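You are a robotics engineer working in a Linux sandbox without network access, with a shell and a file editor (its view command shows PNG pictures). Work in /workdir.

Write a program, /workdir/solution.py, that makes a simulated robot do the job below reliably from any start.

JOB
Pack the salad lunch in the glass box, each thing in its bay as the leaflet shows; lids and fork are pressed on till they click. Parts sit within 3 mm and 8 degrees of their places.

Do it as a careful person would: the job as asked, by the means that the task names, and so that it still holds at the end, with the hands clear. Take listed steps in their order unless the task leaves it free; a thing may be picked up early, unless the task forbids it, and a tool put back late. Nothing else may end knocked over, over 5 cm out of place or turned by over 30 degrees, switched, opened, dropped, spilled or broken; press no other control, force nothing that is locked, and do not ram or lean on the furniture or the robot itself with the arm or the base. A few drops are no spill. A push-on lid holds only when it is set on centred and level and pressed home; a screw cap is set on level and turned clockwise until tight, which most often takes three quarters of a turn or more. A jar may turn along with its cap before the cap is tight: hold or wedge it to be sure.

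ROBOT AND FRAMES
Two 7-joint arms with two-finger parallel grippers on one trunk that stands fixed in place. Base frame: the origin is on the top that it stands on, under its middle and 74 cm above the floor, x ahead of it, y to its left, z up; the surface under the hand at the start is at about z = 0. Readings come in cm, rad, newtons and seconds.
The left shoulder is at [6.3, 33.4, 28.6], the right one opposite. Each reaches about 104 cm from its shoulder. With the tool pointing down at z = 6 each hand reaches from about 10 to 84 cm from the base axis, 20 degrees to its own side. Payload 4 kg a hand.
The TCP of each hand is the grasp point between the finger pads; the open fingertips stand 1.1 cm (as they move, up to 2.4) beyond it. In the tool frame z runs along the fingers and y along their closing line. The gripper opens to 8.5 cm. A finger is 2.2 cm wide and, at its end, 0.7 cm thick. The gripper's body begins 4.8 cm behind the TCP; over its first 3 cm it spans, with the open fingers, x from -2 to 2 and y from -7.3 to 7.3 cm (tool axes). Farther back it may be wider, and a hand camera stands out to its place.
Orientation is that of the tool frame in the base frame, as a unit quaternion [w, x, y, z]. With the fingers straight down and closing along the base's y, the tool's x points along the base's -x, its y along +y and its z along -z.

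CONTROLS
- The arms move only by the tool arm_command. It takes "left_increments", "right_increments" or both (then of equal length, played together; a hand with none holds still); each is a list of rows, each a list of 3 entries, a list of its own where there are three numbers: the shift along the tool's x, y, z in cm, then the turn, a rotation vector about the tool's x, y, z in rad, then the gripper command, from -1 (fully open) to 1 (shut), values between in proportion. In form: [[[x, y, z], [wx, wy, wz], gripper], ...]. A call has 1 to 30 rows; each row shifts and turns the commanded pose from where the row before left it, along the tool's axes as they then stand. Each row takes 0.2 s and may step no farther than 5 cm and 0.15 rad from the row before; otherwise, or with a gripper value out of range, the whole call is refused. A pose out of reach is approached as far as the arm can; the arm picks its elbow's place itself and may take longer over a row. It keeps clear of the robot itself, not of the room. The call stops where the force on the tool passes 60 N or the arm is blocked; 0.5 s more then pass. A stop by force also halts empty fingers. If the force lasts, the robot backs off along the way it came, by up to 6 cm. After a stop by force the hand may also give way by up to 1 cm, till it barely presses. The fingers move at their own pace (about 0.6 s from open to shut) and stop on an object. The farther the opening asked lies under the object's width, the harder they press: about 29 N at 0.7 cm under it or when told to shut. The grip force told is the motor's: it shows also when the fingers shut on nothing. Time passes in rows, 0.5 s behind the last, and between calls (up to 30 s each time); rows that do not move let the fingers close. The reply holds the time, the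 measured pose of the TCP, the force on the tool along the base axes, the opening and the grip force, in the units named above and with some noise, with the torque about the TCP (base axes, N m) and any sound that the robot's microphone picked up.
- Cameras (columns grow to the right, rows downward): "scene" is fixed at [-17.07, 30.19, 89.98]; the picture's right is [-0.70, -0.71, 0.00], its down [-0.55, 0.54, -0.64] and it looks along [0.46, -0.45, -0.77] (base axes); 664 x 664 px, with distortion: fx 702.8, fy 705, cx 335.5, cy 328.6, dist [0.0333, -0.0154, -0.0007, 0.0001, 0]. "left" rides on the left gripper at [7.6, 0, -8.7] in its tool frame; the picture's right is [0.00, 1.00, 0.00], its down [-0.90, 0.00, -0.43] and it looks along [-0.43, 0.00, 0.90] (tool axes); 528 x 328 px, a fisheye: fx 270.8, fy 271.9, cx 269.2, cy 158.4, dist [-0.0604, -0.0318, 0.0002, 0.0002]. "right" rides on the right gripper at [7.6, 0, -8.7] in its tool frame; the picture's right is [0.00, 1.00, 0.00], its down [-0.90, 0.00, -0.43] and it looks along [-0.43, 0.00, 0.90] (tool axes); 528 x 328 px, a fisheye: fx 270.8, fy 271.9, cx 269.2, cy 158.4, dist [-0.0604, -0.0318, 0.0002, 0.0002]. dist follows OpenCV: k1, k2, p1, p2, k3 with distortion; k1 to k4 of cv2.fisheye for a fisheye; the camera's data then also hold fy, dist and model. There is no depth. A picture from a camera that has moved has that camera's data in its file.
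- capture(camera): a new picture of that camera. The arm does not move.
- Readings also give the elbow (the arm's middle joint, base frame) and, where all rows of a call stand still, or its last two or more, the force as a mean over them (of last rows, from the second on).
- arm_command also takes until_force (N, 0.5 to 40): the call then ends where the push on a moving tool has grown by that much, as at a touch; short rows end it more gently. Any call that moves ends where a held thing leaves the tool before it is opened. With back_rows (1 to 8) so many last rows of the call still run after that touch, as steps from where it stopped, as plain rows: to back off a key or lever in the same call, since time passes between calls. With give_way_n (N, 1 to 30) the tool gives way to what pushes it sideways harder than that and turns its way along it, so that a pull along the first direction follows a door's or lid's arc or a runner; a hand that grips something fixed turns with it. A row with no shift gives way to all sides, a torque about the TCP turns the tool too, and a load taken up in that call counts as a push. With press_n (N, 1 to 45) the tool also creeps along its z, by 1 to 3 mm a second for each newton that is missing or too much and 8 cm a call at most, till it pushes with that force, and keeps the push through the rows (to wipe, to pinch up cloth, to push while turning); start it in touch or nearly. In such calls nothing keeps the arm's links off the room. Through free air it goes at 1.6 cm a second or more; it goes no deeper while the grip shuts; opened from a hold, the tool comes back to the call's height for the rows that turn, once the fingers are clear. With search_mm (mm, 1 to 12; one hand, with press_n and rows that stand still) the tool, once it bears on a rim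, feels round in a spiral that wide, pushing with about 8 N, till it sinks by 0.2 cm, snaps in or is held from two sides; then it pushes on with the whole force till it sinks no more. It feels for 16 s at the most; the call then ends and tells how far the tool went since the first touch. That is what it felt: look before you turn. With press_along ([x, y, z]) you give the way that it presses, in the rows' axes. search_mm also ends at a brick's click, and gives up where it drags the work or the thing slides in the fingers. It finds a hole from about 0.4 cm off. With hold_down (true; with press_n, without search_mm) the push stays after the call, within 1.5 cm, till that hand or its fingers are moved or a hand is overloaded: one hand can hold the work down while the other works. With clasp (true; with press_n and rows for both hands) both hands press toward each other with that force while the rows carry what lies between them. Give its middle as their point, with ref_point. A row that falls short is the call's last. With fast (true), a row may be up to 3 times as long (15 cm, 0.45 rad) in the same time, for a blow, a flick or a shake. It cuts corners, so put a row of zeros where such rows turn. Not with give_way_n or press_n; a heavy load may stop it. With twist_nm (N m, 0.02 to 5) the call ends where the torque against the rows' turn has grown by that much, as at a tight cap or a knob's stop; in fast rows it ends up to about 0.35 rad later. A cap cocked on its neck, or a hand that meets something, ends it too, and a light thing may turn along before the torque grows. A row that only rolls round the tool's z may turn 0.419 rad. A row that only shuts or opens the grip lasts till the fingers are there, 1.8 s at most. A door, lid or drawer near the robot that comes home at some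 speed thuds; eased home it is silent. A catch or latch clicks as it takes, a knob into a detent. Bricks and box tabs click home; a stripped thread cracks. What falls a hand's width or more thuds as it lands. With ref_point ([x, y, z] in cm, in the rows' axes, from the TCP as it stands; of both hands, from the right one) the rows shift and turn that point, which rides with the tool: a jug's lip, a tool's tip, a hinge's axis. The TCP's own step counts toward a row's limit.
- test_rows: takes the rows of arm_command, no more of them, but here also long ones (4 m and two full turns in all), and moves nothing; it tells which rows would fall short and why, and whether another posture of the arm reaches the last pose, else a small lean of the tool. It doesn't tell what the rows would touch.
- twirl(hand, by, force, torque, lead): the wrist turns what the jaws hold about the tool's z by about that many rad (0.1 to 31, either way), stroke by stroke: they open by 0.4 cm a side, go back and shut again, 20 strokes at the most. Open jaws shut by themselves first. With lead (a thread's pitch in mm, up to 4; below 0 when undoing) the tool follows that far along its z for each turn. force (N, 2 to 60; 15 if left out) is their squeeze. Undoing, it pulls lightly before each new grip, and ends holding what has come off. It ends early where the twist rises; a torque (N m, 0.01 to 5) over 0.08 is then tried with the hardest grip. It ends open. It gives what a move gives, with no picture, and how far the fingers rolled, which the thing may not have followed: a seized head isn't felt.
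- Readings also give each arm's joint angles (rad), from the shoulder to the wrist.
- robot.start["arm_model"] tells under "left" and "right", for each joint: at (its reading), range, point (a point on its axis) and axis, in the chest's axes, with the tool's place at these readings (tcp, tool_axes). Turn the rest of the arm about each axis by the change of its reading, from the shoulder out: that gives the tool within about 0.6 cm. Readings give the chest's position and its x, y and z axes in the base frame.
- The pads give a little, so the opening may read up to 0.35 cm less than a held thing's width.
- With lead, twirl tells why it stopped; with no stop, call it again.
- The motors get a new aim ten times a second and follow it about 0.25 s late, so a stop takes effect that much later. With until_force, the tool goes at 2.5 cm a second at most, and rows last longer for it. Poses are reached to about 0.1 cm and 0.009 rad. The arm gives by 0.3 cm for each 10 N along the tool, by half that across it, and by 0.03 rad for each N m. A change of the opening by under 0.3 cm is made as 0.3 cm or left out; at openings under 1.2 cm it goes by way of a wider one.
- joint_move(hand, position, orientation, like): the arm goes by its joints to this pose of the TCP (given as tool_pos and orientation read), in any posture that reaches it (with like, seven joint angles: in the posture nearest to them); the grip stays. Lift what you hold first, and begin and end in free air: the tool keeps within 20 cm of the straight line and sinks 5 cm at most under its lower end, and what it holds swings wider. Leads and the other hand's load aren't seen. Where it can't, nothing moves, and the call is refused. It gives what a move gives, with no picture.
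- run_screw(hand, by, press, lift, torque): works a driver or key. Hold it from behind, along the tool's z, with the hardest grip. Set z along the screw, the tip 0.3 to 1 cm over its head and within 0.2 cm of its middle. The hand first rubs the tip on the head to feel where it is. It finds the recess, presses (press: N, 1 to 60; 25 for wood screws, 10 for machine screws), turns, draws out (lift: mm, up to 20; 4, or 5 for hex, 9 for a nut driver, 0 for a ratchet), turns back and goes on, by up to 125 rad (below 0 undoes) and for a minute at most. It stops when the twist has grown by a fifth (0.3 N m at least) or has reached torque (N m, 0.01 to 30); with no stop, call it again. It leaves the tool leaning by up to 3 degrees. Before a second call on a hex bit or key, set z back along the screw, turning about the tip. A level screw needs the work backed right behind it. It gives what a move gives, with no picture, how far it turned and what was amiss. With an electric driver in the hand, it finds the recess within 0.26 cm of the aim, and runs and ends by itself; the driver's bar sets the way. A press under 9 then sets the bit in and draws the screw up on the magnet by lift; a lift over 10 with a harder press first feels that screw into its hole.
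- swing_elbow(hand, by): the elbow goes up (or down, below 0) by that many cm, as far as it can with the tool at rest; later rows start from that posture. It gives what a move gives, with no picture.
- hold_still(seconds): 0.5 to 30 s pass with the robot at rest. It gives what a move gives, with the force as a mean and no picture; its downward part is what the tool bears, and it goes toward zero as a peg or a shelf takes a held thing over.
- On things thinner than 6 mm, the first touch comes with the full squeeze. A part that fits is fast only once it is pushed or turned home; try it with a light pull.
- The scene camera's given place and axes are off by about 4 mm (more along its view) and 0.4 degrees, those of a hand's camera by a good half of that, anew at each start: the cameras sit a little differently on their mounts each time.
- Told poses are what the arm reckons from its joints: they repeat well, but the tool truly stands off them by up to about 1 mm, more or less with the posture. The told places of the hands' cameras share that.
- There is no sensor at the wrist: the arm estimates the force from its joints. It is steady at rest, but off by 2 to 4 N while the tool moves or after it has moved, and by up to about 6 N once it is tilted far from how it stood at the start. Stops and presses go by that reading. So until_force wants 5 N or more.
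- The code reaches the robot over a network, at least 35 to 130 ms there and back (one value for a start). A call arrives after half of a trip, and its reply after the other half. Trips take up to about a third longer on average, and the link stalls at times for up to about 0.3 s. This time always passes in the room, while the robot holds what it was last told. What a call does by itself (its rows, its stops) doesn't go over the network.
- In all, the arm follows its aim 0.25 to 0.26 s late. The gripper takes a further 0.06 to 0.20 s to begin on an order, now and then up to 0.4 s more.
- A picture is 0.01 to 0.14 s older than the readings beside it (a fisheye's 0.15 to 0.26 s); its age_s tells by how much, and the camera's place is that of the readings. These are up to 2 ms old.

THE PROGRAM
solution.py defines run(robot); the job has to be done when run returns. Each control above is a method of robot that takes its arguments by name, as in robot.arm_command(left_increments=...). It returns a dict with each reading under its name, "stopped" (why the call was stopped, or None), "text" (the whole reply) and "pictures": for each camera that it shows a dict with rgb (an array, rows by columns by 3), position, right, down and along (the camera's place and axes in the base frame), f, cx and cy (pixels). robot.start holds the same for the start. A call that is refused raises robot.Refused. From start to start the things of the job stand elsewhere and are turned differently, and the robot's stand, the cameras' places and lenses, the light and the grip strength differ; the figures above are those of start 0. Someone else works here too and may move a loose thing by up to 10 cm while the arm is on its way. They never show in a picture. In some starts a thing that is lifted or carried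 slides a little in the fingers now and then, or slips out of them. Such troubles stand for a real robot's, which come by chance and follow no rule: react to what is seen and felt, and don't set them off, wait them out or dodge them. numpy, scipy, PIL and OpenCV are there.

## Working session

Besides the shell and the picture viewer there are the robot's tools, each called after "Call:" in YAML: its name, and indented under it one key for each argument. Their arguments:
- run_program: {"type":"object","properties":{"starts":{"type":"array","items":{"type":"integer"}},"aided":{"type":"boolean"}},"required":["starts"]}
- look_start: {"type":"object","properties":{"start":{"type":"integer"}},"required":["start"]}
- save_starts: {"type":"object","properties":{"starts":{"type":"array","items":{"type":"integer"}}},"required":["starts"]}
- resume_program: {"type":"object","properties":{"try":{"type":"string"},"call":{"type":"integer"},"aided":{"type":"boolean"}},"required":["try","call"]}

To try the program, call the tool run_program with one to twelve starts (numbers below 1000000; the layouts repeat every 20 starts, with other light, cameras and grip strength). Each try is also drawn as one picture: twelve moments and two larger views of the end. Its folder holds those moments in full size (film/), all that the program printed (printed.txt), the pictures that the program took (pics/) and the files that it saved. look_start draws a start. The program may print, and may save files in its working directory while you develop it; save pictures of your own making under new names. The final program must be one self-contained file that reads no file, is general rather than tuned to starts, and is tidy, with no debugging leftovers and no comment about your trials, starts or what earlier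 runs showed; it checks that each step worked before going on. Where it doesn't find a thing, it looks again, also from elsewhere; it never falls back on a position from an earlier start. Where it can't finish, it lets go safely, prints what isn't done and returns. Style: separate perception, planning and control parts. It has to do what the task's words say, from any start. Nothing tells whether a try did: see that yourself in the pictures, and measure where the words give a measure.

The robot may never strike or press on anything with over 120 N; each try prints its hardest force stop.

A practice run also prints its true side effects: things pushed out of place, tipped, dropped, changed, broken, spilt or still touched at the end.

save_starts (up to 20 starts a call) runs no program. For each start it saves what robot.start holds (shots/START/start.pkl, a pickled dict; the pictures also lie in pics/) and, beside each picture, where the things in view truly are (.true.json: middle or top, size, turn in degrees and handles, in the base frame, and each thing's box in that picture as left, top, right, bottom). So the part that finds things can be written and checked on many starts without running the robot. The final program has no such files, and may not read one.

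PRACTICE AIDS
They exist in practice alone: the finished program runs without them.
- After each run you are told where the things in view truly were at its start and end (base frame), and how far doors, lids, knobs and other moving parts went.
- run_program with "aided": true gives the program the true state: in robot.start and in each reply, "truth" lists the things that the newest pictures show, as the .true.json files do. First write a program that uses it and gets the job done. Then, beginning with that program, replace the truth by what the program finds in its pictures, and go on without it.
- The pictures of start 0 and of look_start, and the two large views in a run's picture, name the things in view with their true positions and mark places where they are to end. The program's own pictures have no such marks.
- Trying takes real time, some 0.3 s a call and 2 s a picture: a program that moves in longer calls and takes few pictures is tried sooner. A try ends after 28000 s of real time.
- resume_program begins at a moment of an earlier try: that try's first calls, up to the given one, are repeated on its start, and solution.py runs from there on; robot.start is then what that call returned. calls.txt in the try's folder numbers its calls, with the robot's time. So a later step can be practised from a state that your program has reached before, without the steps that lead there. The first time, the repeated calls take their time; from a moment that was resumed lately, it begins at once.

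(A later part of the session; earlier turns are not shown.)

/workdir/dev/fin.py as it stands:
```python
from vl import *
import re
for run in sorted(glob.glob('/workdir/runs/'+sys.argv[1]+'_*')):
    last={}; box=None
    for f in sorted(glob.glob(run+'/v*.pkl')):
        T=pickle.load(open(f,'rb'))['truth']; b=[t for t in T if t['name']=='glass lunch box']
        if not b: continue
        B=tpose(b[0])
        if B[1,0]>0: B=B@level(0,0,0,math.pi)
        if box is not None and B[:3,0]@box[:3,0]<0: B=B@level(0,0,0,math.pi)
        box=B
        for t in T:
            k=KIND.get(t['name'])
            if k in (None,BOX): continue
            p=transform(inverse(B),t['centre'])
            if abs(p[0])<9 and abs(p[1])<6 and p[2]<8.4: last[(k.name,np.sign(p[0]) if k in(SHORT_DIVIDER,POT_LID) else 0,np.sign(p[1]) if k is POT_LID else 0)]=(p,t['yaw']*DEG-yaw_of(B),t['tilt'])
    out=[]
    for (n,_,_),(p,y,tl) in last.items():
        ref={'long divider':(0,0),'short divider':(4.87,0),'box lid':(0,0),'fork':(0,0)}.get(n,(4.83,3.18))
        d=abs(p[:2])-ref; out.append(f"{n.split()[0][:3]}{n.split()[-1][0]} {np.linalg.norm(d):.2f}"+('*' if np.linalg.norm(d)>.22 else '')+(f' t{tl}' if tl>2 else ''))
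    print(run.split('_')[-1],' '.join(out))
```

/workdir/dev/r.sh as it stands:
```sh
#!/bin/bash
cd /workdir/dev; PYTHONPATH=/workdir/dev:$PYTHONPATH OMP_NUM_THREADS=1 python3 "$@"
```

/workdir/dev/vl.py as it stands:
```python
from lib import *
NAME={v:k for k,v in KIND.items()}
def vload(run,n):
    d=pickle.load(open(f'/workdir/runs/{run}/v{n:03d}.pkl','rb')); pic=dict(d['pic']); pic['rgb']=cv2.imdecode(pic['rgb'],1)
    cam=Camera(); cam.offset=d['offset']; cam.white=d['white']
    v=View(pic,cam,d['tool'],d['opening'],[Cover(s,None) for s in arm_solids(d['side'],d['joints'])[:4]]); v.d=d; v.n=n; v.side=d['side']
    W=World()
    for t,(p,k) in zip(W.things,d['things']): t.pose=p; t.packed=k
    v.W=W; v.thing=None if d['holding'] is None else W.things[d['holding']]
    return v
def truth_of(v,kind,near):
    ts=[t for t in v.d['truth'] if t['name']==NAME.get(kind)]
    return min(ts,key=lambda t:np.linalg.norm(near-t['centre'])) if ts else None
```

Call:
run_program:
  starts: [100,101,102,103,104,105,106,107,108,109,113,117]
  aided: true

```text
start 100: the program ran to its end; ended at 1271 s after 627 calls; force stops 0; side effects: none; picture: runs/045_start100/film.png
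truly, at the start (base frame, cm): glass lunch box middle [29.4, -9.6, 3.2], turned 170.0 degrees; long divider middle [34.8, 28.0, 3.6], turned 1.0 degrees; short divider middle [34.9, 22.7, 3.6], turned 1.0 degrees; short divider middle [34.9, 17.4, 3.6], turned 1.0 degrees; lettuce chunk middle [37.0, 7.8, 3.1], turned 16.0 degrees; boiled egg half middle [29.4, 4.4, 2.3], turned 101.0 degrees; dressing pot middle [22.6, -25.6, 2.9], turned -91.0 degrees; bacon pot middle [22.5, -33.1, 2.9], turned -91.0 degrees; pot lid middle [19.9, -41.8, 1.8], turned -26.0 degrees; pot lid middle [29.9, -32.5, 1.8], turned 86.0 degrees; lunch box lid middle [38.6, -48.5, 2.6], turned -147.0 degrees; travel fork middle [24.5, 22.2, 1.7], turned -87.0 degrees; lunch leaflet middle [58.3, -11.8, 13.3], turned -89.0 degrees; prep board middle [31.3, -37.7, 0.6], turned -91.0 degrees; prep board middle [32.9, 17.5, 1.1], turned -89.0 degrees
truly, at the end (base frame, cm): glass lunch box middle [29.5, -9.6, 3.2], turned 170.0 degrees; long divider middle [29.5, -9.7, 3.1], turned 80.0 degrees; short divider middle [24.7, -8.8, 3.1], turned -10.0 degrees; lettuce chunk middle [25.4, -5.7, 2.6], turned -10.0 degrees; boiled egg half middle [24.2, -12.0, 1.8], turned -10.0 degrees; lunch box lid middle [29.5, -9.6, 7.1], turned 170.0 degrees; travel fork middle [29.5, -9.6, 8.2], turned -10.0 degrees; prep board middle [31.3, -37.7, 0.6], turned -91.0 degrees
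The lunch is packed.

start 101: the program ran to its end; ended at 1080 s after 526 calls; force stops 0; side effects: none; picture: runs/045_start101/film.png
truly, at the start (base frame, cm): glass lunch box middle [28.2, -1.8, 3.2], turned -170.0 degrees; long divider middle [37.0, 38.9, 3.6], turned -8.0 degrees; short divider middle [36.2, 33.7, 3.6], turned -8.0 degrees; short divider middle [35.5, 28.4, 3.6], turned -8.0 degrees; lettuce chunk middle [44.8, 16.7, 2.8], turned -15.0 degrees; boiled egg half middle [23.1, 18.2, 2.3], turned -51.0 degrees; dressing pot middle [23.1, -16.0, 2.9], turned -90.0 degrees; bacon pot middle [23.1, -23.5, 2.9], turned -90.0 degrees; pot lid middle [13.6, -25.0, 0.6], turned 154.0 degrees; pot lid middle [24.2, -31.2, 1.8], turned 83.0 degrees; lunch box lid middle [40.8, -33.8, 2.6], turned 27.0 degrees; travel fork middle [25.9, 34.7, 1.7], turned -96.0 degrees; lunch leaflet middle [60.5, 2.5, 13.3], turned -89.0 degrees; prep board middle [33.5, 28.8, 1.1], turned -98.0 degrees; prep board middle [31.9, -28.0, 0.6], turned -90.0 degrees
truly, at the end (base frame, cm): glass lunch box middle [28.2, -1.8, 3.2], turned -170.0 degrees; long divider middle [28.3, -1.8, 3.1], turned -80.0 degrees; short divider middle [23.5, -2.6, 3.1], turned 9.0 degrees; bacon pot middle [22.9, 0.7, 2.4], turned 174.0 degrees; pot lid middle [22.9, 0.7, 3.9], turned 163.0 degrees; lunch box lid middle [28.2, -1.8, 7.1], turned -170.0 degrees; travel fork middle [28.2, -1.8, 8.2], turned -171.0 degrees
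The lunch is packed.

start 102: the program ran to its end; ended at 954 s after 484 calls; force stops 0; side effects: none; picture: runs/045_start102/film.png
truly, at the start (base frame, cm): glass lunch box middle [28.9, 10.5, 3.2], turned -90.0 degrees; long divider middle [33.9, 49.1, 3.6], turned 2.0 degrees; short divider middle [34.1, 43.8, 3.6], turned 2.0 degrees; short divider middle [34.4, 38.5, 3.6], turned 2.0 degrees; lettuce chunk middle [39.4, 27.3, 3.1], turned 83.0 degrees; boiled egg half middle [29.1, 25.9, 2.3], turned -133.0 degrees; dressing pot middle [37.0, -3.7, 2.9], turned 81.0 degrees; bacon pot middle [26.9, -9.2, 2.9], turned -116.0 degrees; pot lid middle [8.4, -16.3, 0.6], turned 154.0 degrees; pot lid middle [28.9, -18.9, 1.8], turned -164.0 degrees; lunch box lid middle [42.9, -26.1, 2.4], turned 92.0 degrees; travel fork middle [23.8, 43.0, 1.7], turned -86.0 degrees; prep board middle [32.4, 38.5, 1.1], turned -88.0 degrees; lunch leaflet middle [59.0, 13.9, 13.3], turned -93.0 degrees; prep board middle [32.9, -18.0, 0.6], turned -93.0 degrees
truly, at the end (base frame, cm): glass lunch box middle [28.9, 10.5, 3.2], turned -90.0 degrees; long divider middle [28.9, 10.5, 3.1], turned 0.0 degrees; short divider middle [28.9, 5.6, 3.1], turned -90.0 degrees; boiled egg half middle [25.7, 15.4, 1.8], turned -89.0 degrees; dressing pot middle [32.2, 5.9, 2.4], turned 109.0 degrees; bacon pot middle [25.7, 5.9, 2.4], turned -120.0 degrees; pot lid middle [25.7, 5.9, 3.9], turned -170.0 degrees; lunch box lid middle [28.9, 10.5, 7.1], turned -90.0 degrees; travel fork middle [28.9, 10.5, 8.2], turned -90.0 degrees; prep board middle [32.4, 38.5, 1.1], turned -88.0 degrees
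The lunch is packed.

start 103: the program ran to its end; ended at 1064 s after 503 calls; force stops 0; side effects: none; picture: runs/045_start103/film.png
truly, at the start (base frame, cm): glass lunch box middle [28.4, 4.7, 3.2], turned -162.0 degrees; long divider middle [30.6, 46.3, 3.6], turned -8.0 degrees; short divider middle [29.9, 41.0, 3.6], turned -8.0 degrees; short divider middle [29.2, 35.8, 3.6], turned -8.0 degrees; lettuce chunk middle [37.0, 26.7, 3.1], turned -44.0 degrees; boiled egg half middle [22.8, 23.4, 2.3], turned -3.0 degrees; dressing pot middle [18.1, -11.0, 2.9], turned -90.0 degrees; bacon pot middle [20.0, -26.6, 2.9], turned -1.0 degrees; pot lid middle [8.1, -23.4, 0.6], turned -155.0 degrees; pot lid middle [18.1, -34.6, 1.8], turned -90.0 degrees; lunch box lid middle [31.7, -23.0, 2.6], turned -90.0 degrees; travel fork middle [19.5, 42.0, 1.7], turned -95.0 degrees; lunch leaflet middle [54.4, 4.9, 13.3], turned -90.0 degrees; prep board middle [26.9, -23.0, 0.6], turned -90.0 degrees; prep board middle [27.3, 36.1, 1.1], turned -98.0 degrees
truly, at the end (base frame, cm): glass lunch box middle [28.4, 4.7, 3.2], turned -162.0 degrees; short divider middle [23.8, 3.2, 3.1], turned 18.0 degrees; dressing pot middle [25.0, 0.2, 2.4], turned -12.0 degrees; pot lid middle [25.0, 0.2, 3.9], turned 78.0 degrees; lunch box lid middle [28.4, 4.7, 7.1], turned 18.0 degrees; travel fork middle [28.4, 4.7, 8.2], turned -162.0 degrees; prep board middle [27.3, 36.1, 1.1], turned -98.0 degrees
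The lunch is packed.

start 104: the program ran to its end; ended at 1150 s after 538 calls; force stops 0; side effects: none; picture: runs/045_start104/film.png
truly, at the start (base frame, cm): glass lunch box middle [23.2, 6.8, 3.2], turned -165.0 degrees; long divider middle [33.4, 44.2, 3.6], turned 9.0 degrees; short divider middle [34.3, 38.9, 3.6], turned 9.0 degrees; short divider middle [35.2, 33.7, 3.6], turned 9.0 degrees; lettuce chunk middle [43.7, 19.1, 2.6], turned -140.0 degrees; boiled egg half middle [38.8, 27.4, 2.3], turned 24.0 degrees; dressing pot middle [37.8, -4.0, 2.1], turned 25.0 degrees; bacon pot middle [25.2, -6.0, 2.3], turned -163.0 degrees; pot lid middle [8.6, -21.4, 0.6], turned -29.0 degrees; pot lid middle [23.1, -34.6, 1.8], turned -90.0 degrees; lunch box lid middle [38.7, -29.6, 2.6], turned 77.0 degrees; travel fork middle [24.1, 36.8, 1.7], turned -78.0 degrees; lunch leaflet middle [59.5, 7.0, 13.3], turned -87.0 degrees; prep board middle [31.9, -23.0, 0.6], turned -90.0 degrees; prep board middle [33.2, 33.5, 1.1], turned -81.0 degrees
truly, at the end (base frame, cm): glass lunch box middle [23.2, 6.8, 3.2], turned -165.0 degrees; short divider middle [18.5, 5.6, 3.1], turned -166.0 degrees; lettuce chunk middle [28.7, 5.0, 2.6], turned -166.0 degrees; dressing pot middle [19.4, 2.4, 2.4], turned 103.0 degrees; lunch box lid middle [23.2, 6.8, 7.1], turned -165.0 degrees; travel fork middle [23.2, 6.8, 8.2], turned -166.0 degrees; prep board middle [33.2, 33.5, 1.1], turned -81.0 degrees
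The lunch is packed.

start 105: the program ran to its end; ended at 1164 s after 573 calls; force stops 0; side effects: none; picture: runs/045_start105/film.png
truly, at the start (base frame, cm): glass lunch box middle [29.5, 5.1, 3.2], turned -180.0 degrees; long divider middle [31.7, 40.6, 3.6], turned -8.0 degrees; short divider middle [30.9, 35.4, 3.6], turned -8.0 degrees; short divider middle [30.2, 30.1, 3.6], turned -8.0 degrees; lettuce chunk middle [26.7, 24.7, 3.1], turned 179.0 degrees; boiled egg half middle [18.7, 21.4, 2.3], turned 98.0 degrees; dressing pot middle [18.1, -11.0, 2.9], turned -90.0 degrees; bacon pot middle [18.1, -18.5, 2.9], turned -90.0 degrees; pot lid middle [18.1, -26.4, 1.8], turned -90.0 degrees; pot lid middle [18.1, -34.6, 1.8], turned -90.0 degrees; lunch box lid middle [34.5, -31.0, 2.6], turned 12.0 degrees; travel fork middle [20.6, 36.5, 1.7], turned -96.0 degrees; lunch leaflet middle [54.0, 2.8, 13.3], turned -89.0 degrees; prep board middle [26.9, -23.0, 0.6], turned -90.0 degrees; prep board middle [28.2, 30.5, 1.1], turned -98.0 degrees
truly, at the end (base frame, cm): glass lunch box middle [29.5, 5.1, 3.2], turned -180.0 degrees; long divider middle [29.5, 5.1, 3.1], turned -90.0 degrees; short divider middle [24.7, 5.0, 3.1], turned 0.0 degrees; lettuce chunk middle [34.5, 1.9, 2.6], turned 179.0 degrees; dressing pot middle [24.8, 1.8, 2.4], turned 5.0 degrees; pot lid middle [24.8, 1.8, 3.9], turned -125.0 degrees; lunch box lid middle [29.5, 5.1, 7.1], turned -180.0 degrees; travel fork middle [29.5, 5.1, 8.2], turned -180.0 degrees
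The lunch is packed.

start 106: the program ran to its end; ended at 1282 s after 608 calls; force stops 0; side effects: none; picture: runs/045_start106/film.png
truly, at the start (base frame, cm): glass lunch box middle [27.1, -0.2, 3.2], turned -93.0 degrees; long divider middle [36.8, 39.5, 3.6], turned -5.0 degrees; short divider middle [36.3, 34.2, 3.6], turned -5.0 degrees; short divider middle [35.9, 28.9, 3.6], turned -5.0 degrees; lettuce chunk middle [42.8, 12.8, 2.7], turned -173.0 degrees; boiled egg half middle [38.8, 21.9, 2.3], turned -103.0 degrees; dressing pot middle [23.1, -16.0, 2.9], turned -90.0 degrees; bacon pot middle [23.1, -23.5, 2.9], turned -90.0 degrees; pot lid middle [18.8, -30.7, 1.5], turned -59.0 degrees; pot lid middle [23.1, -39.6, 1.8], turned -90.0 degrees; lunch box lid middle [36.7, -28.0, 2.6], turned -90.0 degrees; travel fork middle [25.9, 34.8, 1.7], turned -93.0 degrees; lunch leaflet middle [58.8, -3.1, 13.3], turned -90.0 degrees; prep board middle [31.9, -28.0, 0.6], turned -90.0 degrees; prep board middle [33.9, 29.2, 1.1], turned -95.0 degrees
truly, at the end (base frame, cm): glass lunch box middle [27.1, -0.2, 3.2], turned -93.0 degrees; lunch box lid middle [27.1, -0.2, 7.1], turned 87.0 degrees; travel fork middle [27.1, -0.2, 8.2], turned -93.0 degrees
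The lunch is packed.

start 107: the program ran to its end; ended at 1651 s after 778 calls; force stops 0; side effects: none; picture: runs/045_start107/film.png
truly, at the start (base frame, cm): glass lunch box middle [29.1, -9.4, 3.2], turned 9.0 degrees; long divider middle [33.9, 28.5, 3.6], turned 0.0 degrees; short divider middle [33.9, 23.2, 3.6], turned 0.0 degrees; short divider middle [33.9, 17.9, 3.6], turned 0.0 degrees; lettuce chunk middle [37.5, 6.2, 3.1], turned -108.0 degrees; boiled egg half middle [26.0, 2.7, 1.8], turned 125.0 degrees; dressing pot middle [41.8, -26.3, 2.9], turned -178.0 degrees; bacon pot middle [25.8, -32.8, 2.9], turned 69.0 degrees; pot lid middle [16.5, -40.1, 0.6], turned -47.0 degrees; pot lid middle [23.1, -49.6, 1.8], turned -90.0 degrees; lunch box lid middle [39.2, -48.1, 2.6], turned 151.0 degrees; travel fork middle [23.1, 32.6, 1.7], turned 74.0 degrees; prep board middle [31.9, -38.0, 0.6], turned -90.0 degrees; lunch leaflet middle [58.5, -5.5, 13.3], turned -86.0 degrees; prep board middle [31.9, 18.0, 1.1], turned -90.0 degrees
truly, at the end (base frame, cm): glass lunch box middle [29.1, -9.4, 3.2], turned 9.0 degrees; dressing pot middle [24.9, -13.5, 2.4], turned -10.0 degrees; pot lid middle [24.9, -13.5, 3.9], turned 21.0 degrees; lunch box lid middle [29.1, -9.4, 7.1], turned -171.0 degrees; travel fork middle [29.1, -9.4, 8.2], turned -171.0 degrees; prep board middle [31.9, -38.0, 0.6], turned -90.0 degrees
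The lunch is packed.

start 108: the program ran to its end; ended at 1226 s after 612 calls; force stops 0; side effects: none; picture: runs/045_start108/film.png
truly, at the start (base frame, cm): glass lunch box middle [23.4, 13.3, 3.2], turned -10.0 degrees; long divider middle [33.9, 48.5, 3.6], turned 0.0 degrees; short divider middle [33.9, 43.2, 3.6], turned 0.0 degrees; short divider middle [33.9, 37.9, 3.6], turned 0.0 degrees; lettuce chunk middle [44.5, 34.1, 2.8], turned -20.0 degrees; boiled egg half middle [29.7, 30.2, 2.3], turned 86.0 degrees; dressing pot middle [42.7, -1.3, 2.3], turned -23.0 degrees; bacon pot middle [31.9, -8.2, 2.9], turned 160.0 degrees; pot lid middle [23.3, -18.3, 1.8], turned -97.0 degrees; pot lid middle [22.7, -28.9, 1.8], turned -93.0 degrees; lunch box lid middle [42.4, -21.6, 2.6], turned -180.0 degrees; travel fork middle [23.5, 42.8, 1.7], turned -88.0 degrees; prep board middle [31.9, 38.0, 1.1], turned -90.0 degrees; prep board middle [32.1, -17.8, 0.6], turned -93.0 degrees; lunch leaflet middle [58.5, 8.3, 13.3], turned -89.0 degrees
truly, at the end (base frame, cm): glass lunch box middle [23.5, 13.4, 3.2], turned -10.0 degrees; long divider middle [23.5, 13.3, 3.1], turned -100.0 degrees; short divider middle [18.7, 14.2, 3.1], turned -11.0 degrees; lettuce chunk middle [19.4, 17.3, 2.6], turned -11.0 degrees; boiled egg half middle [18.2, 10.9, 1.8], turned -10.0 degrees; dressing pot middle [28.8, 15.7, 2.4], turned 33.0 degrees; pot lid middle [28.8, 15.7, 3.9], turned 87.0 degrees; lunch box lid middle [23.5, 13.4, 7.1], turned 170.0 degrees; travel fork middle [23.5, 13.4, 8.2], turned -10.0 degrees; prep board middle [31.9, 38.0, 1.1], turned -90.0 degrees
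The lunch is packed.

start 109: the program ran to its end; ended at 1217 s after 579 calls; force stops 0; side effects: none; picture: runs/045_start109/film.png
truly, at the start (base frame, cm): glass lunch box middle [29.4, -8.2, 3.2], turned -171.0 degrees; long divider middle [34.4, 28.8, 3.6], turned -2.0 degrees; short divider middle [34.2, 23.5, 3.6], turned -2.0 degrees; short divider middle [34.1, 18.2, 3.6], turned -2.0 degrees; lettuce chunk middle [44.8, 13.3, 2.7], turned -84.0 degrees; boiled egg half middle [23.1, 7.2, 2.3], turned 73.0 degrees; dressing pot middle [23.6, -21.6, 2.4], turned 123.0 degrees; bacon pot middle [23.1, -33.5, 2.9], turned -90.0 degrees; pot lid middle [19.0, -42.2, 1.6], turned 82.0 degrees; pot lid middle [23.1, -49.6, 1.8], turned -90.0 degrees; lunch box lid middle [39.9, -46.4, 2.6], turned -125.0 degrees; travel fork middle [23.8, 23.5, 1.7], turned -90.0 degrees; lunch leaflet middle [59.4, -2.1, 13.3], turned -91.0 degrees; prep board middle [31.9, -38.0, 0.6], turned -90.0 degrees; prep board middle [32.1, 18.4, 1.1], turned -92.0 degrees
truly, at the end (base frame, cm): glass lunch box middle [29.4, -8.2, 3.2], turned -171.0 degrees; long divider middle [29.4, -8.3, 3.1], turned -81.0 degrees; short divider middle [24.6, -9.1, 3.1], turned -171.0 degrees; boiled egg half middle [33.6, -4.4, 1.8], turned -171.0 degrees; dressing pot middle [25.2, -12.2, 2.4], turned 130.0 degrees; bacon pot middle [24.1, -6.0, 2.4], turned 140.0 degrees; pot lid middle [25.2, -12.2, 3.9], turned 125.0 degrees; pot lid middle [24.1, -6.0, 3.9], turned 53.0 degrees; lunch box lid middle [29.4, -8.2, 7.1], turned 9.0 degrees; travel fork middle [29.4, -8.2, 8.2], turned -170.0 degrees; prep board middle [31.9, -38.0, 0.6], turned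 -90.0 degrees
The lunch is packed.

start 113: the program ran to its end; ended at 1069 s after 532 calls; force stops 0; side effects: none; picture: runs/045_start113/film.png
truly, at the start (base frame, cm): glass lunch box middle [26.0, -4.4, 3.2], turned 0.0 degrees; long divider middle [28.2, 40.7, 3.6], turned 11.0 degrees; short divider middle [29.2, 35.5, 3.6], turned 11.0 degrees; short divider middle [30.2, 30.3, 3.6], turned 11.0 degrees; lettuce chunk middle [38.6, 20.7, 3.1], turned -51.0 degrees; boiled egg half middle [27.2, 25.4, 2.3], turned 15.0 degrees; dressing pot middle [19.7, -17.8, 2.9], turned -76.0 degrees; bacon pot middle [17.9, -24.5, 2.9], turned -89.0 degrees; pot lid middle [18.0, -32.4, 1.8], turned -89.0 degrees; pot lid middle [18.1, -40.6, 1.8], turned -89.0 degrees; lunch box lid middle [31.5, -28.8, 2.6], turned -89.0 degrees; travel fork middle [19.0, 33.1, 1.7], turned -77.0 degrees; lunch leaflet middle [54.2, 2.4, 13.3], turned -89.0 degrees; prep board middle [26.7, -28.9, 0.6], turned -89.0 degrees
truly, at the end (base frame, cm): glass lunch box middle [26.0, -4.4, 3.2], turned 0.0 degrees; short divider middle [21.2, -4.4, 3.1], turned 0.0 degrees; boiled egg half middle [21.2, -7.5, 1.8], turned -2.0 degrees; lunch box lid middle [26.0, -4.4, 7.1], turned 180.0 degrees; travel fork middle [26.0, -4.4, 8.2], turned 0.0 degrees
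The lunch is packed.

start 117: the program ran to its end; ended at 1034 s after 497 calls; force stops 0; side effects: none; picture: runs/045_start117/film.png
truly, at the start (base frame, cm): glass lunch box middle [27.7, 9.9, 3.2], turned -86.0 degrees; long divider middle [36.7, 49.2, 3.6], turned -10.0 degrees; short divider middle [35.7, 44.0, 3.6], turned -10.0 degrees; short divider middle [34.8, 38.8, 3.6], turned -10.0 degrees; lettuce chunk middle [44.9, 34.6, 2.8], turned -1.0 degrees; boiled egg half middle [31.3, 27.3, 2.3], turned 38.0 degrees; dressing pot middle [22.6, -5.0, 2.9], turned 115.0 degrees; bacon pot middle [43.2, -8.6, 2.9], turned 131.0 degrees; pot lid middle [19.6, -17.1, 1.8], turned -50.0 degrees; pot lid middle [23.1, -29.6, 1.8], turned -90.0 degrees; lunch box lid middle [40.4, -24.9, 2.5], turned 100.0 degrees; travel fork middle [25.4, 45.4, 1.7], turned -98.0 degrees; lunch leaflet middle [58.9, 9.7, 13.3], turned -92.0 degrees; prep board middle [31.9, -18.0, 0.6], turned -90.0 degrees; prep board middle [32.8, 39.2, 1.1], turned -100.0 degrees
truly, at the end (base frame, cm): glass lunch box middle [27.7, 9.9, 3.2], turned -86.0 degrees; bacon pot middle [24.8, 5.0, 2.4], turned 144.0 degrees; lunch box lid middle [27.7, 9.9, 7.1], turned -86.0 degrees; travel fork middle [27.7, 9.9, 8.2], turned -86.0 degrees; prep board middle [32.8, 39.2, 1.1], turned -100.0 degrees
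The lunch is packed.
```

```bash
cd /workdir/dev; cat build.sh; ./r.sh fin.py 045 2>&1 | tail -40; ls /workdir/runs | tail -5
```

```text
#!/bin/bash
cd /workdir/dev
if [ "$1" = final ]; then cat parts/[0-9]*.py > ../solution.py; else cat parts/[0-9]*.py debug.py > ../solution.py; fi
python3 -m py_compile ../solution.py && wc -l ../solution.py
start100 lond 0.10 shod 0.05 shod 0.05 letl 0.13 egge 0.11 drep 0.13 bacp 0.23* potl 0.13 potl 0.23* boxl 0.00 forf 0.00
start101 lond 0.10 shod 0.11 shod 0.11 letl 0.09 egge 0.13 drep 0.11 bacp 0.21 potl 0.11 potl 0.21 boxl 0.00 forf 0.00
start102 lond 0.00 shod 0.03 shod 0.03 letl 0.04 egge 0.07 drep 0.26* bacp 0.23* potl 0.26* potl 0.23* boxl 0.00 forf 0.00
start103 lond 0.10 shod 0.03 shod 0.03 letl 0.13 egge 0.12 drep 0.21 bacp 0.07 potl 0.21 potl 0.07 boxl 0.00 forf 0.00
start104 lond 0.00 shod 0.06 shod 0.06 letl 0.02 egge 0.05 drep 0.09 bacp 0.02 potl 0.09 potl 0.02 boxl 0.00 forf 0.00
start105 lond 0.00 shod 0.07 shod 0.12 letl 0.17 egge 0.19 drep 0.18 bacp 0.15 potl 0.18 potl 0.15 boxl 0.00 forf 0.00
start106 lond 0.00 shod 0.08 shod 0.06 letl 0.06 egge 0.09 drep 0.03 bacp 0.14 potl 0.03 potl 0.14 boxl 0.00 forf 0.00
start107 lond 0.00 shod 0.04 shod 0.04 letl 0.17 egge 0.07 drep 0.22 bacp 0.04 potl 0.22 potl 0.04 boxl 0.00 forf 0.00
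start108 lond 0.10 shod 0.05 shod 0.05 letl 0.13 egge 0.21 drep 0.01 bacp 0.07 potl 0.01 potl 0.07 boxl 0.00 forf 0.00
start109 lond 0.10 shod 0.06 shod 0.14 letl 0.04 egge 0.12 drep 0.13 bacp 0.19 potl 0.13 potl 0.19 boxl 0.00 forf 0.00
start113 lond 0.10 shod 0.07 shod 0.03 letl 0.18 egge 0.09 drep 0.11 bacp 0.09 potl 0.11 potl 0.09 boxl 0.00 forf 0.00
start117 lond 0.00 shod 0.07 shod 0.07 letl 0.16 egge 0.09 drep 0.13 bacp 0.15 potl 0.13 potl 0.15 boxl 0.00 forf 0.00
045_start107
045_start108
045_start109
045_start113
045_start117
```

```bash
cd /workdir/dev; wc -l parts/*.py; grep -n "PLACE_TOLERANCE" parts/*.py
```

```text
   169 parts/10_geometry.py
   114 parts/12_robotmodel.py
   147 parts/14_things.py
   112 parts/20_views.py
   128 parts/22_fit.py
   289 parts/23_search.py
   157 parts/25_world.py
   144 parts/41_paths.py
   357 parts/43_grasps.py
   143 parts/60_hand.py
   541 parts/70_job.py
  2301 total
parts/70_job.py:8:PLACE_TOLERANCE, TURN_TOLERANCE = 0.2, 5 * DEG
parts/70_job.py:436:        reach = 1.0 if kind is POT_LID and not thing.clicked else slack * PLACE_TOLERANCE
```

```bash
cd /workdir/dev; cat parts/70_job.py
```

```text
# =============================================================================================
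# The job
# =============================================================================================

SURVEYS = [((44, 22), (29, 22), (14, 22)), ((40, 40), (24, 42), (36, 2), (18, 6))]
PLACE_TOLERANCE, TURN_TOLERANCE = 0.2, 5 * DEG
NUDGES = [(0, 0), (0.18, 0), (-0.18, 0), (0, 0.18), (0, -0.18)]
ATTEMPTS = 20


class Job:
    def __init__(self, robot):
        self.hands = {side: Hand(robot, side) for side in SIDES}
        self.world, self.active, self.done, self.unsure = World(), self.hands["left"], [], False

    # ---- moving -----------------------------------------------------------------------------

    def other(self, hand):
        return self.hands[OTHER_SIDE[hand.side]]

    def side_costs(self, penalty):
        """What it costs to use each hand, with a penalty for changing hands."""
        return {side: penalty * (hand is not self.active) for side, hand in self.hands.items()}

    def plan(self, thing, place, failures, penalty):
        """The next move for a thing and its goals; if it can be, not for a hand that has found no way."""
        astray = thing.kind is POT_LID and not thing.clicked and self.world.in_box(thing)
        goals = [] if astray else alike_poses(thing.kind, self.goal_of(place, thing))
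        planner, costs = Planner(self.world, thing, failures), self.side_costs(penalty)
        fewest = min(hand.balks for hand in self.hands.values())
        willing = {side: cost for side, cost in costs.items() if self.hands[side].balks == fewest}
        move = planner.next_move(goals, willing)
        return move if move or willing == costs else planner.next_move(goals, costs), goals

    def forget_balks(self):
        for hand in self.hands.values():
            hand.balks = 0

    def obstacles(self, hand):
        """What the hand has to keep clear of on its ways through the air."""
        other = self.other(hand)
        tall = [solid for solid in self.world.solids(hand.thing, other.thing) if solid.corners()[:, 2].max() > 7]
        unseen = LEAFLET_ZONE if self.world.one(LEAFLET).pose is None else []
        return CLUTTER + MAST + list(COLUMNS.values()) + tall + unseen + other.bulk()

    def way_to(self, hand, stop):
        return route(hand.side, hand.joints, stop, hand.points(), self.obstacles(hand), hand.trail)

    def travel(self, hand, stop):
        stops = self.way_to(hand, stop)
        if stops is None:
            raise NoWay("there is no clear way for the arm")
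        for each in stops:
            hand.jump(each)

    def park(self, hand):
        stop = parking_stop(hand.side)
        if math.dist(hand.pose[:3, 3], stop.tool[:3, 3]) > 1:
            self.travel(hand, stop)

    def take_turn(self, side):
        """The hand of this side, once the other one is out of the way."""
        self.park(self.hands[OTHER_SIDE[side]])
        self.active = self.hands[side]
        return self.active

    def rise(self, hand):
        """Straight up, till the hand and its load are above all that stands on the table."""
        missing = CARRYING_HEIGHT - transform(hand.pose, hand.points())[:, 2].min()
        if missing > 0.5:
            hand.slide(shifted(hand.aim, UP * missing))

    # ---- looking ----------------------------------------------------------------------------

    def survey(self, spots, height=50):
        """Views from high above, by both hands."""
        views = []
        for side in sorted(SIDES, key=lambda side: self.hands[side] is not self.active):
            hand = self.take_turn(side)
            hand.set_opening(FULLY_OPEN)
            for x, y in spots:
                self.travel(hand, survey_stop(side, x, y * OUTWARD[side], height))
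                views.append(hand.look())
        return views

    def look_round(self, hand, target, count, distance, slants, used=None):
        """Views of a point from several sides, other than those used so far."""
        used = [] if used is None else used
        for extra in (0, 4, 9):
            stops = viewpoints(hand.side, target, distance + extra, slants, hand.points(), self.obstacles(hand))
            if len(stops) > count:
                break
        views = []
        while stops and len(views) < count:
            used.append(next_azimuth(stops, used, hand.joints))
            with contextlib.suppress(NoWay):
                self.travel(hand, stops.pop(used[-1]))
                views.append(hand.look())
        if len(views) < count:
            raise NoWay("the hand cannot look at that place")
        return views

    def find(self, things, views):
        """Search the views, and then new ones from elsewhere, till these things are all found."""
        for spots in (None, SURVEYS[1], SURVEYS[0]):
            views = views + self.survey(spots, 42) if spots else views
            things = [thing for thing in things if not (views and self.world.search(thing, views))]
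            if not things:
                break
        return things

    def get_ready(self):
        """Find everything, and learn from the box how the cameras sit on the hands."""
        world = self.world
        self.take_turn(min(SIDES, key=lambda side: self.hands[side].pose[1, 3] * OUTWARD[side]))
        views = self.survey(SURVEYS[0])
        for hand in self.hands.values():
            hand.camera.balance([view for view in views if view.camera is hand.camera])
        if world.box in self.find([world.one(LEAFLET), world.one(BOX_LID), world.box], views):
            raise Trouble("the box is not to be found")
        if world.box.pose[1, 0] > 0:
            world.box.pose = world.box.pose @ level(0, 0, 0, math.pi)
        for side in sorted(SIDES, key=lambda side: self.hands[side] is not self.active):
            views += self.calibrate(self.take_turn(side))
        self.find([thing for thing in world.things if thing is not world.box], views)
        world.rails = [DIVIDER_RAIL.placed(level(*thing.middle[:2], BOARD_TOP, yaw_of(thing.pose)))
                       for thing in world.known() if thing.kind in DIVIDERS]

    def calibrate(self, hand):
        box = self.world.box
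        for _ in range(3):
            views = self.look_round(hand, box.middle - UP * 1.5, 5, 27, (24, 34, 14))
            found = calibrate(hand.camera, box.pose, views, self.world.covers(box))
            if found.score > 0.6:
                self.world.put(box, found.pose)
                return views
            hand.camera.offset[:] = 0
            self.find([box], views[-2:])
        raise Trouble("the box cannot be measured")

    def looker(self, thing, preferred):
        """The hand with which to look at a thing."""
        def cost(side):
            return self.hands[side].balks, max(reach_to(side, thing.middle), HANDY), side != preferred
        return self.take_turn(min(SIDES, key=cost))

    def locate(self, hand, thing):
        """Measure a thing closely, and make sure that its neighbours are still where they were."""
        world, used = self.world, []
        hand.set_opening(FULLY_OPEN)
        distance = 20 + 0.3 * thing.kind.size[0]
        slants = (14, 24, 34) if world.in_box(thing) else (24, 34, 14)
        views = self.look_round(hand, thing.middle, 2, distance, slants, used)
        agreed = world.measure(thing, views)
        if agreed and tilt_of(thing.pose) > 8 * DEG or not agreed and world.measure(thing, views[-1:]):
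            views = views[-1 - agreed:] + self.look_round(hand, thing.middle, 2, distance + 2, (34, 24, 14), used)
            agreed = world.measure(thing, views)
        if not agreed:
            self.find_anew(thing, views[-1:])
            raise Trouble(f"the {thing.kind.name} is not where it was")
        self.check_neighbours(thing, views)

    def find_anew(self, thing, views):
        """Search for a thing that is not where it seemed to be, and do not be misled there twice."""
        seemed, thing.handled = thing.middle, False
        if self.find([thing], views):
            thing.pose = None
        elif math.dist(seemed, thing.middle) < 1:
            thing.mistakes.append(seemed)

    def check_neighbours(self, thing, views):
        world = self.world
        loose = [other for other in world.known(thing) if not other.packed and other.kind is not LEAFLET
                 and math.dist(other.middle, thing.middle) < 25]
        gone = [other for other in loose if not world.follow(other, views)]
        self.find(gone, views)

    # ---- handling ---------------------------------------------------------------------------

    def pick(self, hand, thing, move):
        """Take the thing, after a last look from just above it."""
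        site, kind = move.pick, thing.kind
        hand.set_opening(site.opening)
        self.travel(hand, site.high)
        if not hand.feel(site.near, 1.0):
            raise Trouble("the fingers met something above the thing")
        spread = STILL * (2, 2, 1, 1, 1, 1.5)
        seen = refit(kind, thing.pose, [hand.look()], self.world.covers(thing), spread, (9, 6, 4, 3, 2))
        if seen.count > WELL_SEEN and seen.score < POOR_FIT:
            raise Trouble(f"the {kind.name} has moved")
        if seen.score > GOOD_FIT:
            thing.pose = seen.pose
        tool = thing.pose @ move.grasp.tool
        fingers = transform(tool, finger_points(move.grasp.width))
        flat = kind in DIVIDERS and gap(fingers, 0.0, self.world.floors()) < 0.4
        hand.slide(shifted(tool, site.near[:3, 3] - site.tool[:3, 3]))
        if not hand.feel(tool, 0.3, 0.45 if flat else 0.25):
            raise Trouble(f"the fingers met something beside the {kind.name}")
        if flat:
            hand.slide(shifted(tool, 0.25 * UP))
            hand.set_opening(move.grasp.width + 0.5)
            hand.touch_down()
        if not hand.close_on(thing, move.grasp):
            hand.set_opening(site.opening)
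            raise Trouble(f"the fingers missed the {kind.name}")
        hand.slide(site.near, 0.6)
        hand.slide(site.high.tool, 1.2)

    def hand_over(self, giver, meeting):
        """Pass the held thing to the other hand in the air. Returns that hand."""
        taker, thing, grasp = self.other(giver), giver.thing, meeting.grasp
        self.travel(giver, meeting.giver)
        thing.pose = giver.pose @ giver.held
        taker.set_opening(grasp.width + TAKING_SPARE)
        self.travel(taker, meeting.taker)
        leaver, width = taker, grasp.width
        try:
            if not (taker.feel(thing.pose @ grasp.tool, 0.7) and taker.close_on(thing, grasp)):
                raise Trouble(f"the {thing.kind.name} did not pass from hand to hand")
            giver.thing, leaver, width, self.active = None, giver, giver.width, taker
        finally:
            leaver.set_opening(width + TAKING_SPARE)
            leaver.slide(leaver.aim @ frame(-STAND_OFF * UP), 1.0)
        return self.take_turn(taker.side)

    def check_hold(self, hand):
        """Make sure that the hand still holds its thing. Returns whether the box is where it was."""
        thing, view = hand.thing, hand.look()
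        if not hand.holds():
            raise Trouble(f"the {thing.kind.name} has slipped out")
        thing.pose = hand.pose @ hand.held
        return self.world.follow(self.world.one(BOX_LID) if thing.kind is FORK else self.world.box, [view])

    def set_down(self, hand, move, goals, place):
        """Bring the held thing to a goal. With a place, the goals follow what holds that place."""
        thing, site, goal = hand.thing, move.drop, move.goal
        for _ in range(3):
            self.travel(hand, site.high)
            hand.slide(site.near, 1.0)
            before = self.goal_of(place, thing) if place else np.eye(4)
            if self.check_hold(hand):
                goal = (self.goal_of(place, thing) if place else np.eye(4)) @ inverse(before) @ goal
                if self.lower(hand, goal, site, place is not None):
                    return
                self.rise(hand)
            else:
                self.rise(hand)
                self.relocate_box(hand)
            grasp = Grasp(inverse(hand.held), hand.width)
            goals = alike_poses(thing.kind, self.goal_of(place, thing)) if place else goals
            site, goal = Planner(self.world, thing).best_drop(hand.side, grasp, goals)
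            if site is None:
                break
        raise Trouble(f"the {thing.kind.name} does not go into its place")

    def lower(self, hand, goal, site, final):
        """Lower the held thing onto its goal, press it home if it clicks there, and let go.

        A thing that has slid down in the fingers meets its support early; soft ones slide back.
        A pot lid is left lying on its pot, since pressing it in the grip would drag the pot aside.
        """
        thing = hand.thing
        tool, clicks = goal @ inverse(hand.held), hand.clicks
        seating = final and thing.kind in CLICKING and not thing.clicked
        pressing = seating and thing.kind is not POT_LID
        hand.slide(shifted(tool, UP * (site.near[2, 3] - site.tool[2, 3])))
        if final and thing.kind is SHORT_DIVIDER:
            inward = 0.2 * unit((self.world.box.middle - goal[:3, 3]) * (1, 1, 0))
            hand.slide(shifted(tool, UP * 7.0 + inward))
            if not (hand.feel(shifted(tool, UP * 5.3 + inward), 0.2) and hand.feel(shifted(tool, UP * 5.0), 0.1)):
                return False
        early = 0.55 if seating else 1.6
        for nudge in NUDGES if final and thing.kind not in SOFT else NUDGES[:1]:
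            aim = shifted(tool, goal[:3, :2] @ nudge)
            if any(nudge):
                hand.slide(shifted(aim, UP * (hand.pose[2, 3] - tool[2, 3] + 0.5)))
            if hand.feel(shifted(aim, UP * early), 0.3, 0.05):
                break
        else:
            return False
        hand.feel(shifted(aim, UP * (0.03 if thing.kind in SOFT else -0.6)), 0.1, 0.75)
        if pressing and hand.pose[2, 3] < aim[2, 3] - 0.4:
            return False
        if pressing and hand.clicks == clicks:
            hand.press_down((10, 15, 19, 23, 27), 0.25)
        thing.pose, thing.handled, thing.presses = goal, True, 0
        self.let_go(hand, site.opening)
        thing.clicked |= seating and hand.clicks > clicks
        return True

    def let_go(self, hand, opening):
        hand.thing = None
        hand.set_opening(opening)
        self.lift_off(hand)

    def lift_off(self, hand):
        hand.slide(shifted(hand.aim, UP * 4), 0.8)
        self.rise(hand)

    def relocate_box(self, hand):
        box = self.world.box
        for _ in range(2):
            views = self.look_round(hand, box.middle, 2, 30, (14, 24))
            hand.thing.pose = hand.pose @ hand.held
            if self.world.measure(box, views):
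                return
            self.world.search(box, views)
        raise Trouble("the box is not where it was")

    def touch_top(self, thing, depth, slack):
        """Set the shut fingertips of a hand on the middle of a thing. Returns that hand."""
        planner, costs, thing.presses = Planner(self.world, thing), self.side_costs(0.3), thing.presses + 1
        sites = {side: site for side in SIDES if (site := planner.pressing_site(side))}
        if not sites:
            raise Trouble(f"the fingers cannot get at the {thing.kind.name}")
        hand, thing.handled = self.take_turn(min(sites, key=lambda side: sites[side].cost + costs[side])), False
        self.point_at(hand, sites[hand.side], -depth, slack)
        return hand

    def clicks(self):
        return sum(hand.clicks for hand in self.hands.values())

    def press_home(self, thing):
        """Press on the middle of a thing till it clicks."""
        clicks = self.clicks()
        try:
            hand = self.touch_top(thing, 0.7, 0.85 if thing.kind is POT_LID else 1.2)
            if self.clicks() == clicks:
                hand.press_down((15, 22, 29, 36), 0.5)
            self.lift_off(hand)
        finally:
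            thing.clicked = self.clicks() > clicks

    def drag(self, thing):
        """Draw a pot or its lid, if wedged in the box, toward the middle of its bay. Returns whether it was tried."""
        if thing.kind not in (*POTS, POT_LID) or not self.world.in_box(thing) or thing.presses > 2:
            return False
        bays = [self.goal_of(place)[:3, 3] for place in LEAFLET_STEPS if place.kind in SOFT + POTS]
        way = min(((bay - thing.middle) * (1, 1, 0) for bay in bays), key=np.linalg.norm)
        hand, clicks, self.unsure = self.touch_top(thing, 1.4, 2.2), self.clicks(), True
        hand.slide(shifted(hand.aim, unit(way) * min(np.linalg.norm(way), 2.5)), 0.25, 2 * TOUCH)
        self.lift_off(hand)
        thing.clicked |= thing.kind is POT_LID and self.clicks() > clicks
        return True

    def push(self, thing, failures):
        """Shift a loose thing to where the fingers have room for it. Returns whether there is a way to."""
        push = None if thing.clicked else Planner(self.world, thing, failures).best_push()
        if push is None:
            return False
        hand, tool, thing.misses = self.take_turn(push.side), push.site.tool, 0
        failures.append(tool)
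        self.point_at(hand, push.site, 0.25, 0.2)
        if gap(transform(tool, finger_points(0)), 0.0, self.world.floors()) < 0.2:
            hand.touch_down()
            hand.slide(shifted(hand.aim, 0.08 * UP))
        start, way = hand.aim, unit(push.shift)
        hand.slide(shifted(start, push.shift + 0.5 * way), 0.4, TOUCH)
        gone = (hand.pose - start)[:3, 3] @ way
        thing.pose, thing.handled = shifted(thing.pose, way * max(gone - 0.5, 0)), False
        hand.slide(shifted(hand.aim, 0.2 * UP - way * min(gone, 0.4)))
        self.lift_off(hand)
        return True

    def point_at(self, hand, site, height, slack):
        """Bring the shut fingertips down to a height over a site, or to a touch within the slack."""
        hand.set_opening(0)
        self.travel(hand, site.high)
        if not (hand.feel(site.near, 1.0) and hand.feel(shifted(site.tool, UP * height), 0.1, slack)):
            raise Trouble("the fingertips met something on their way down")

    def carry(self, thing, move, goals, place, failures):
        """Make a move. It is the last one for the thing if it ends at one of the goals."""
        hand, thing.origin = self.take_turn(move.side), thing.pose
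        failures.append(move.pick.tool)
        thing.misses += 1
        self.pick(hand, thing, move)
        failures.pop()
        thing.misses = 0
        if move.meeting:
            failures.append(move.drop.tool)
            hand = self.hand_over(hand, move.meeting)
            failures.pop()
        final = any(move.goal is goal for goal in goals)
        self.set_down(hand, move, goals if final else [move.goal], place if final else None)
        self.forget_balks()

    def put_aside(self, hand):
        """Leave the held thing where it came from, or at a free spot, or else right below."""
        thing, grasp = hand.thing, Grasp(inverse(hand.held), hand.width)
        planner = Planner(self.world, thing)
        for goals in ([thing.origin], planner.resting_poses(np.eye(3)), planner.resting_poses(thing.origin[:3, :3])):
            site, goal = planner.best_drop(hand.side, grasp, goals)
            if site and self.way_to(hand, site.high):
                self.travel(hand, site.high)
                hand.slide(site.near, 1.0)
                if self.lower(hand, goal, site, False):
                    return
                break
        hand.feel(shifted(hand.aim, -UP * transform(hand.pose, hand.points())[:, 2].min()), 0.4)
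        thing.pose = hand.pose @ hand.held
        self.let_go(hand, hand.width + 1.2)

    def recover(self):
        """After trouble: come up clear of the things, and empty the hand or look for what it lost."""
        hand, thing = self.active, self.active.thing
        if thing and not hand.holds():
            x, y, _ = transform(hand.pose @ hand.held, thing.kind.middle)
            hand.thing, thing.pose, thing.handled, thing.mistakes = None, None, False, []
            thing.dropped, self.unsure = True, self.unsure or self.world.box.outside(x, y) < 8
            hand.set_opening(hand.width + 0.7)
            self.rise(hand)
            hand.set_opening(FULLY_OPEN)
            self.find([thing], self.look_round(self.take_turn(hand.side), np.array([x, y, 2]), 3, 32, (14, 24, 34)))
        self.rise(hand)
        if hand.thing:
            self.put_aside(self.take_turn(hand.side))

    # ---- the steps --------------------------------------------------------------------------

    def goal_of(self, place, thing=None):
        """Where a place is now. A pot lid that has clicked on takes its pot to the pot's own place."""
        if thing and thing.clicked and place.holder in POTS:
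            return self.goal_of(next(step for step in LEAFLET_STEPS if step.kind is place.holder)) @ place.pose
        return self.world.one(place.holder).pose @ place.pose

    def sits(self, thing, place):
        """Whether the thing was last seen at its place. A pot lid that lies level near by is on its pot."""
        kind, goal = thing.kind, self.goal_of(place, thing)
        off = transform(inverse(goal), thing.middle) - kind.middle
        turns = [np.linalg.norm(difference(pose, thing.pose)[3:]) for pose in alike_poses(kind, goal)]
        turn = min(turns) if kind.period else tilt_of(thing.pose)
        slack = 3 if thing.clicked and kind is not POT_LID else 1
        reach = 1.0 if kind is POT_LID and not thing.clicked else slack * PLACE_TOLERANCE
        return np.linalg.norm(off[:2]) < reach and abs(off[2]) < slack * 0.35 and turn < slack * TURN_TOLERANCE

    def choose(self, place):
        """Of the things of its kind that are still loose, the one to put at a place."""
        things = [thing for thing in self.world.things if thing.kind is place.kind and not thing.packed]
        return min(things, key=lambda thing: math.dist(thing.middle, self.world.box.middle)
                   if thing.pose is not None else math.inf)

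    def advance(self, thing, place, failures):
        """Look at the thing and do the next thing that it needs. Returns True if it needs nothing."""
        if thing.pose is None and self.find([thing], []):
            raise Trouble(f"the {thing.kind.name} is not to be found")
        if self.unsure and not self.world.in_box(thing):
            self.inspect()
        near_place = math.dist(thing.pose[:3, 3], self.goal_of(place)[:3, 3]) < 1
        rough = None if near_place else self.plan(thing, place, failures, 0.1)[0]
        self.locate(self.looker(thing, rough.side if rough else self.active.side), thing)
        if self.sits(thing, place):
            if thing.kind not in CLICKING or thing.clicked:
                return True
            if thing.presses < 2:
                self.press_home(thing)
                return False
            if thing.kind is FORK:
                # Its two faces look alike, but it clicks in only with the right one up.
                thing.pose = FORK.turned(thing.pose, about_x(math.pi))
        move, goals = self.plan(thing, place, failures, 0.7)
        self.unsure |= not goals
        if thing.dropped and thing.misses >= 2 and self.push(thing, failures):
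            return False
        if move:
            self.carry(thing, move, goals, place, failures)
        elif not (self.make_room(thing, goals) or self.push(thing, failures) or self.drag(thing)):
            raise Trouble(f"the {thing.kind.name} cannot be gripped where it is")
        return False

    def make_room(self, thing, goals):
        """Move a loose neighbour to a free spot if it keeps the fingers from the thing."""
        world, costs = self.world, dict.fromkeys(SIDES, 0)
        for other in sorted(world.known(thing), key=lambda other: other.outside(*thing.middle[:2])):
            if other.packed or other.kind in FIXTURES + DIVIDERS or other.outside(*thing.middle[:2]) > 11:
                continue
            if Planner(world, thing, without=other).next_move(goals, costs):
                self.locate(self.looker(other, self.active.side), other)
                planner = Planner(world, other)
                if move := planner.best_move(other.pose, planner.resting_poses(np.eye(3)), costs):
                    self.carry(other, move, [], None, [])
                    return True
        return False

    def pack(self, thing, place):
        failures, last_trouble = [], f"the {thing.kind.name} does not stay at its place"
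        thing.packed = False
        self.forget_balks()
        for _ in range(ATTEMPTS):
            try:
                self.recover()
                if self.advance(thing, place, failures):
                    thing.packed = True
                    if thing.kind is BOX_LID and thing.pose[:3, 0] @ self.world.box.pose[:3, 0] < 0:
                        thing.pose = thing.pose @ level(0, 0, 0, math.pi)
                    return
            except Trouble as trouble:
                last_trouble = trouble
                self.active.balks += isinstance(trouble, NoWay)
                print(f"Trying again, since {trouble}.")
        raise DeadEnd(str(last_trouble))

    def inspect(self):
        """Something has gone astray at the open box: see again to the food and the pots in it."""
        self.unsure = False
        covered = [place.holder for _, place in self.done if place.kind is POT_LID]
        if not self.world.one(BOX_LID).packed:
            for thing, place in self.done:
                if thing.kind not in DIVIDERS + tuple(covered):
                    self.pack(thing, place)

    def run(self):
        try:
            self.get_ready()
            for place in LEAFLET_STEPS:
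                thing = self.choose(place)
                self.pack(thing, place)
                self.done.append((thing, place))
            print("The lunch is packed.")
        except (Trouble, DeadEnd) as trouble:
            missing = [place.kind.name for thing, place in self.done if not thing.packed]
            missing += [place.kind.name for place in LEAFLET_STEPS[len(self.done):]]
            print(f"Giving up, since {trouble}. Not packed: {', '.join(missing)}.")
        self.withdraw()

    def withdraw(self):
        """Let go of all, and take the hands clear."""
        for hand in (self.active, self.other(self.active)):
            try:
                self.rise(hand)
                if hand.thing and hand.holds():
                    self.put_aside(hand)
                self.park(hand)
            except Trouble as trouble:
                print(f"The {hand.side} hand stays where it is, since {trouble}.")


def run(robot):
    Job(robot).run()
```

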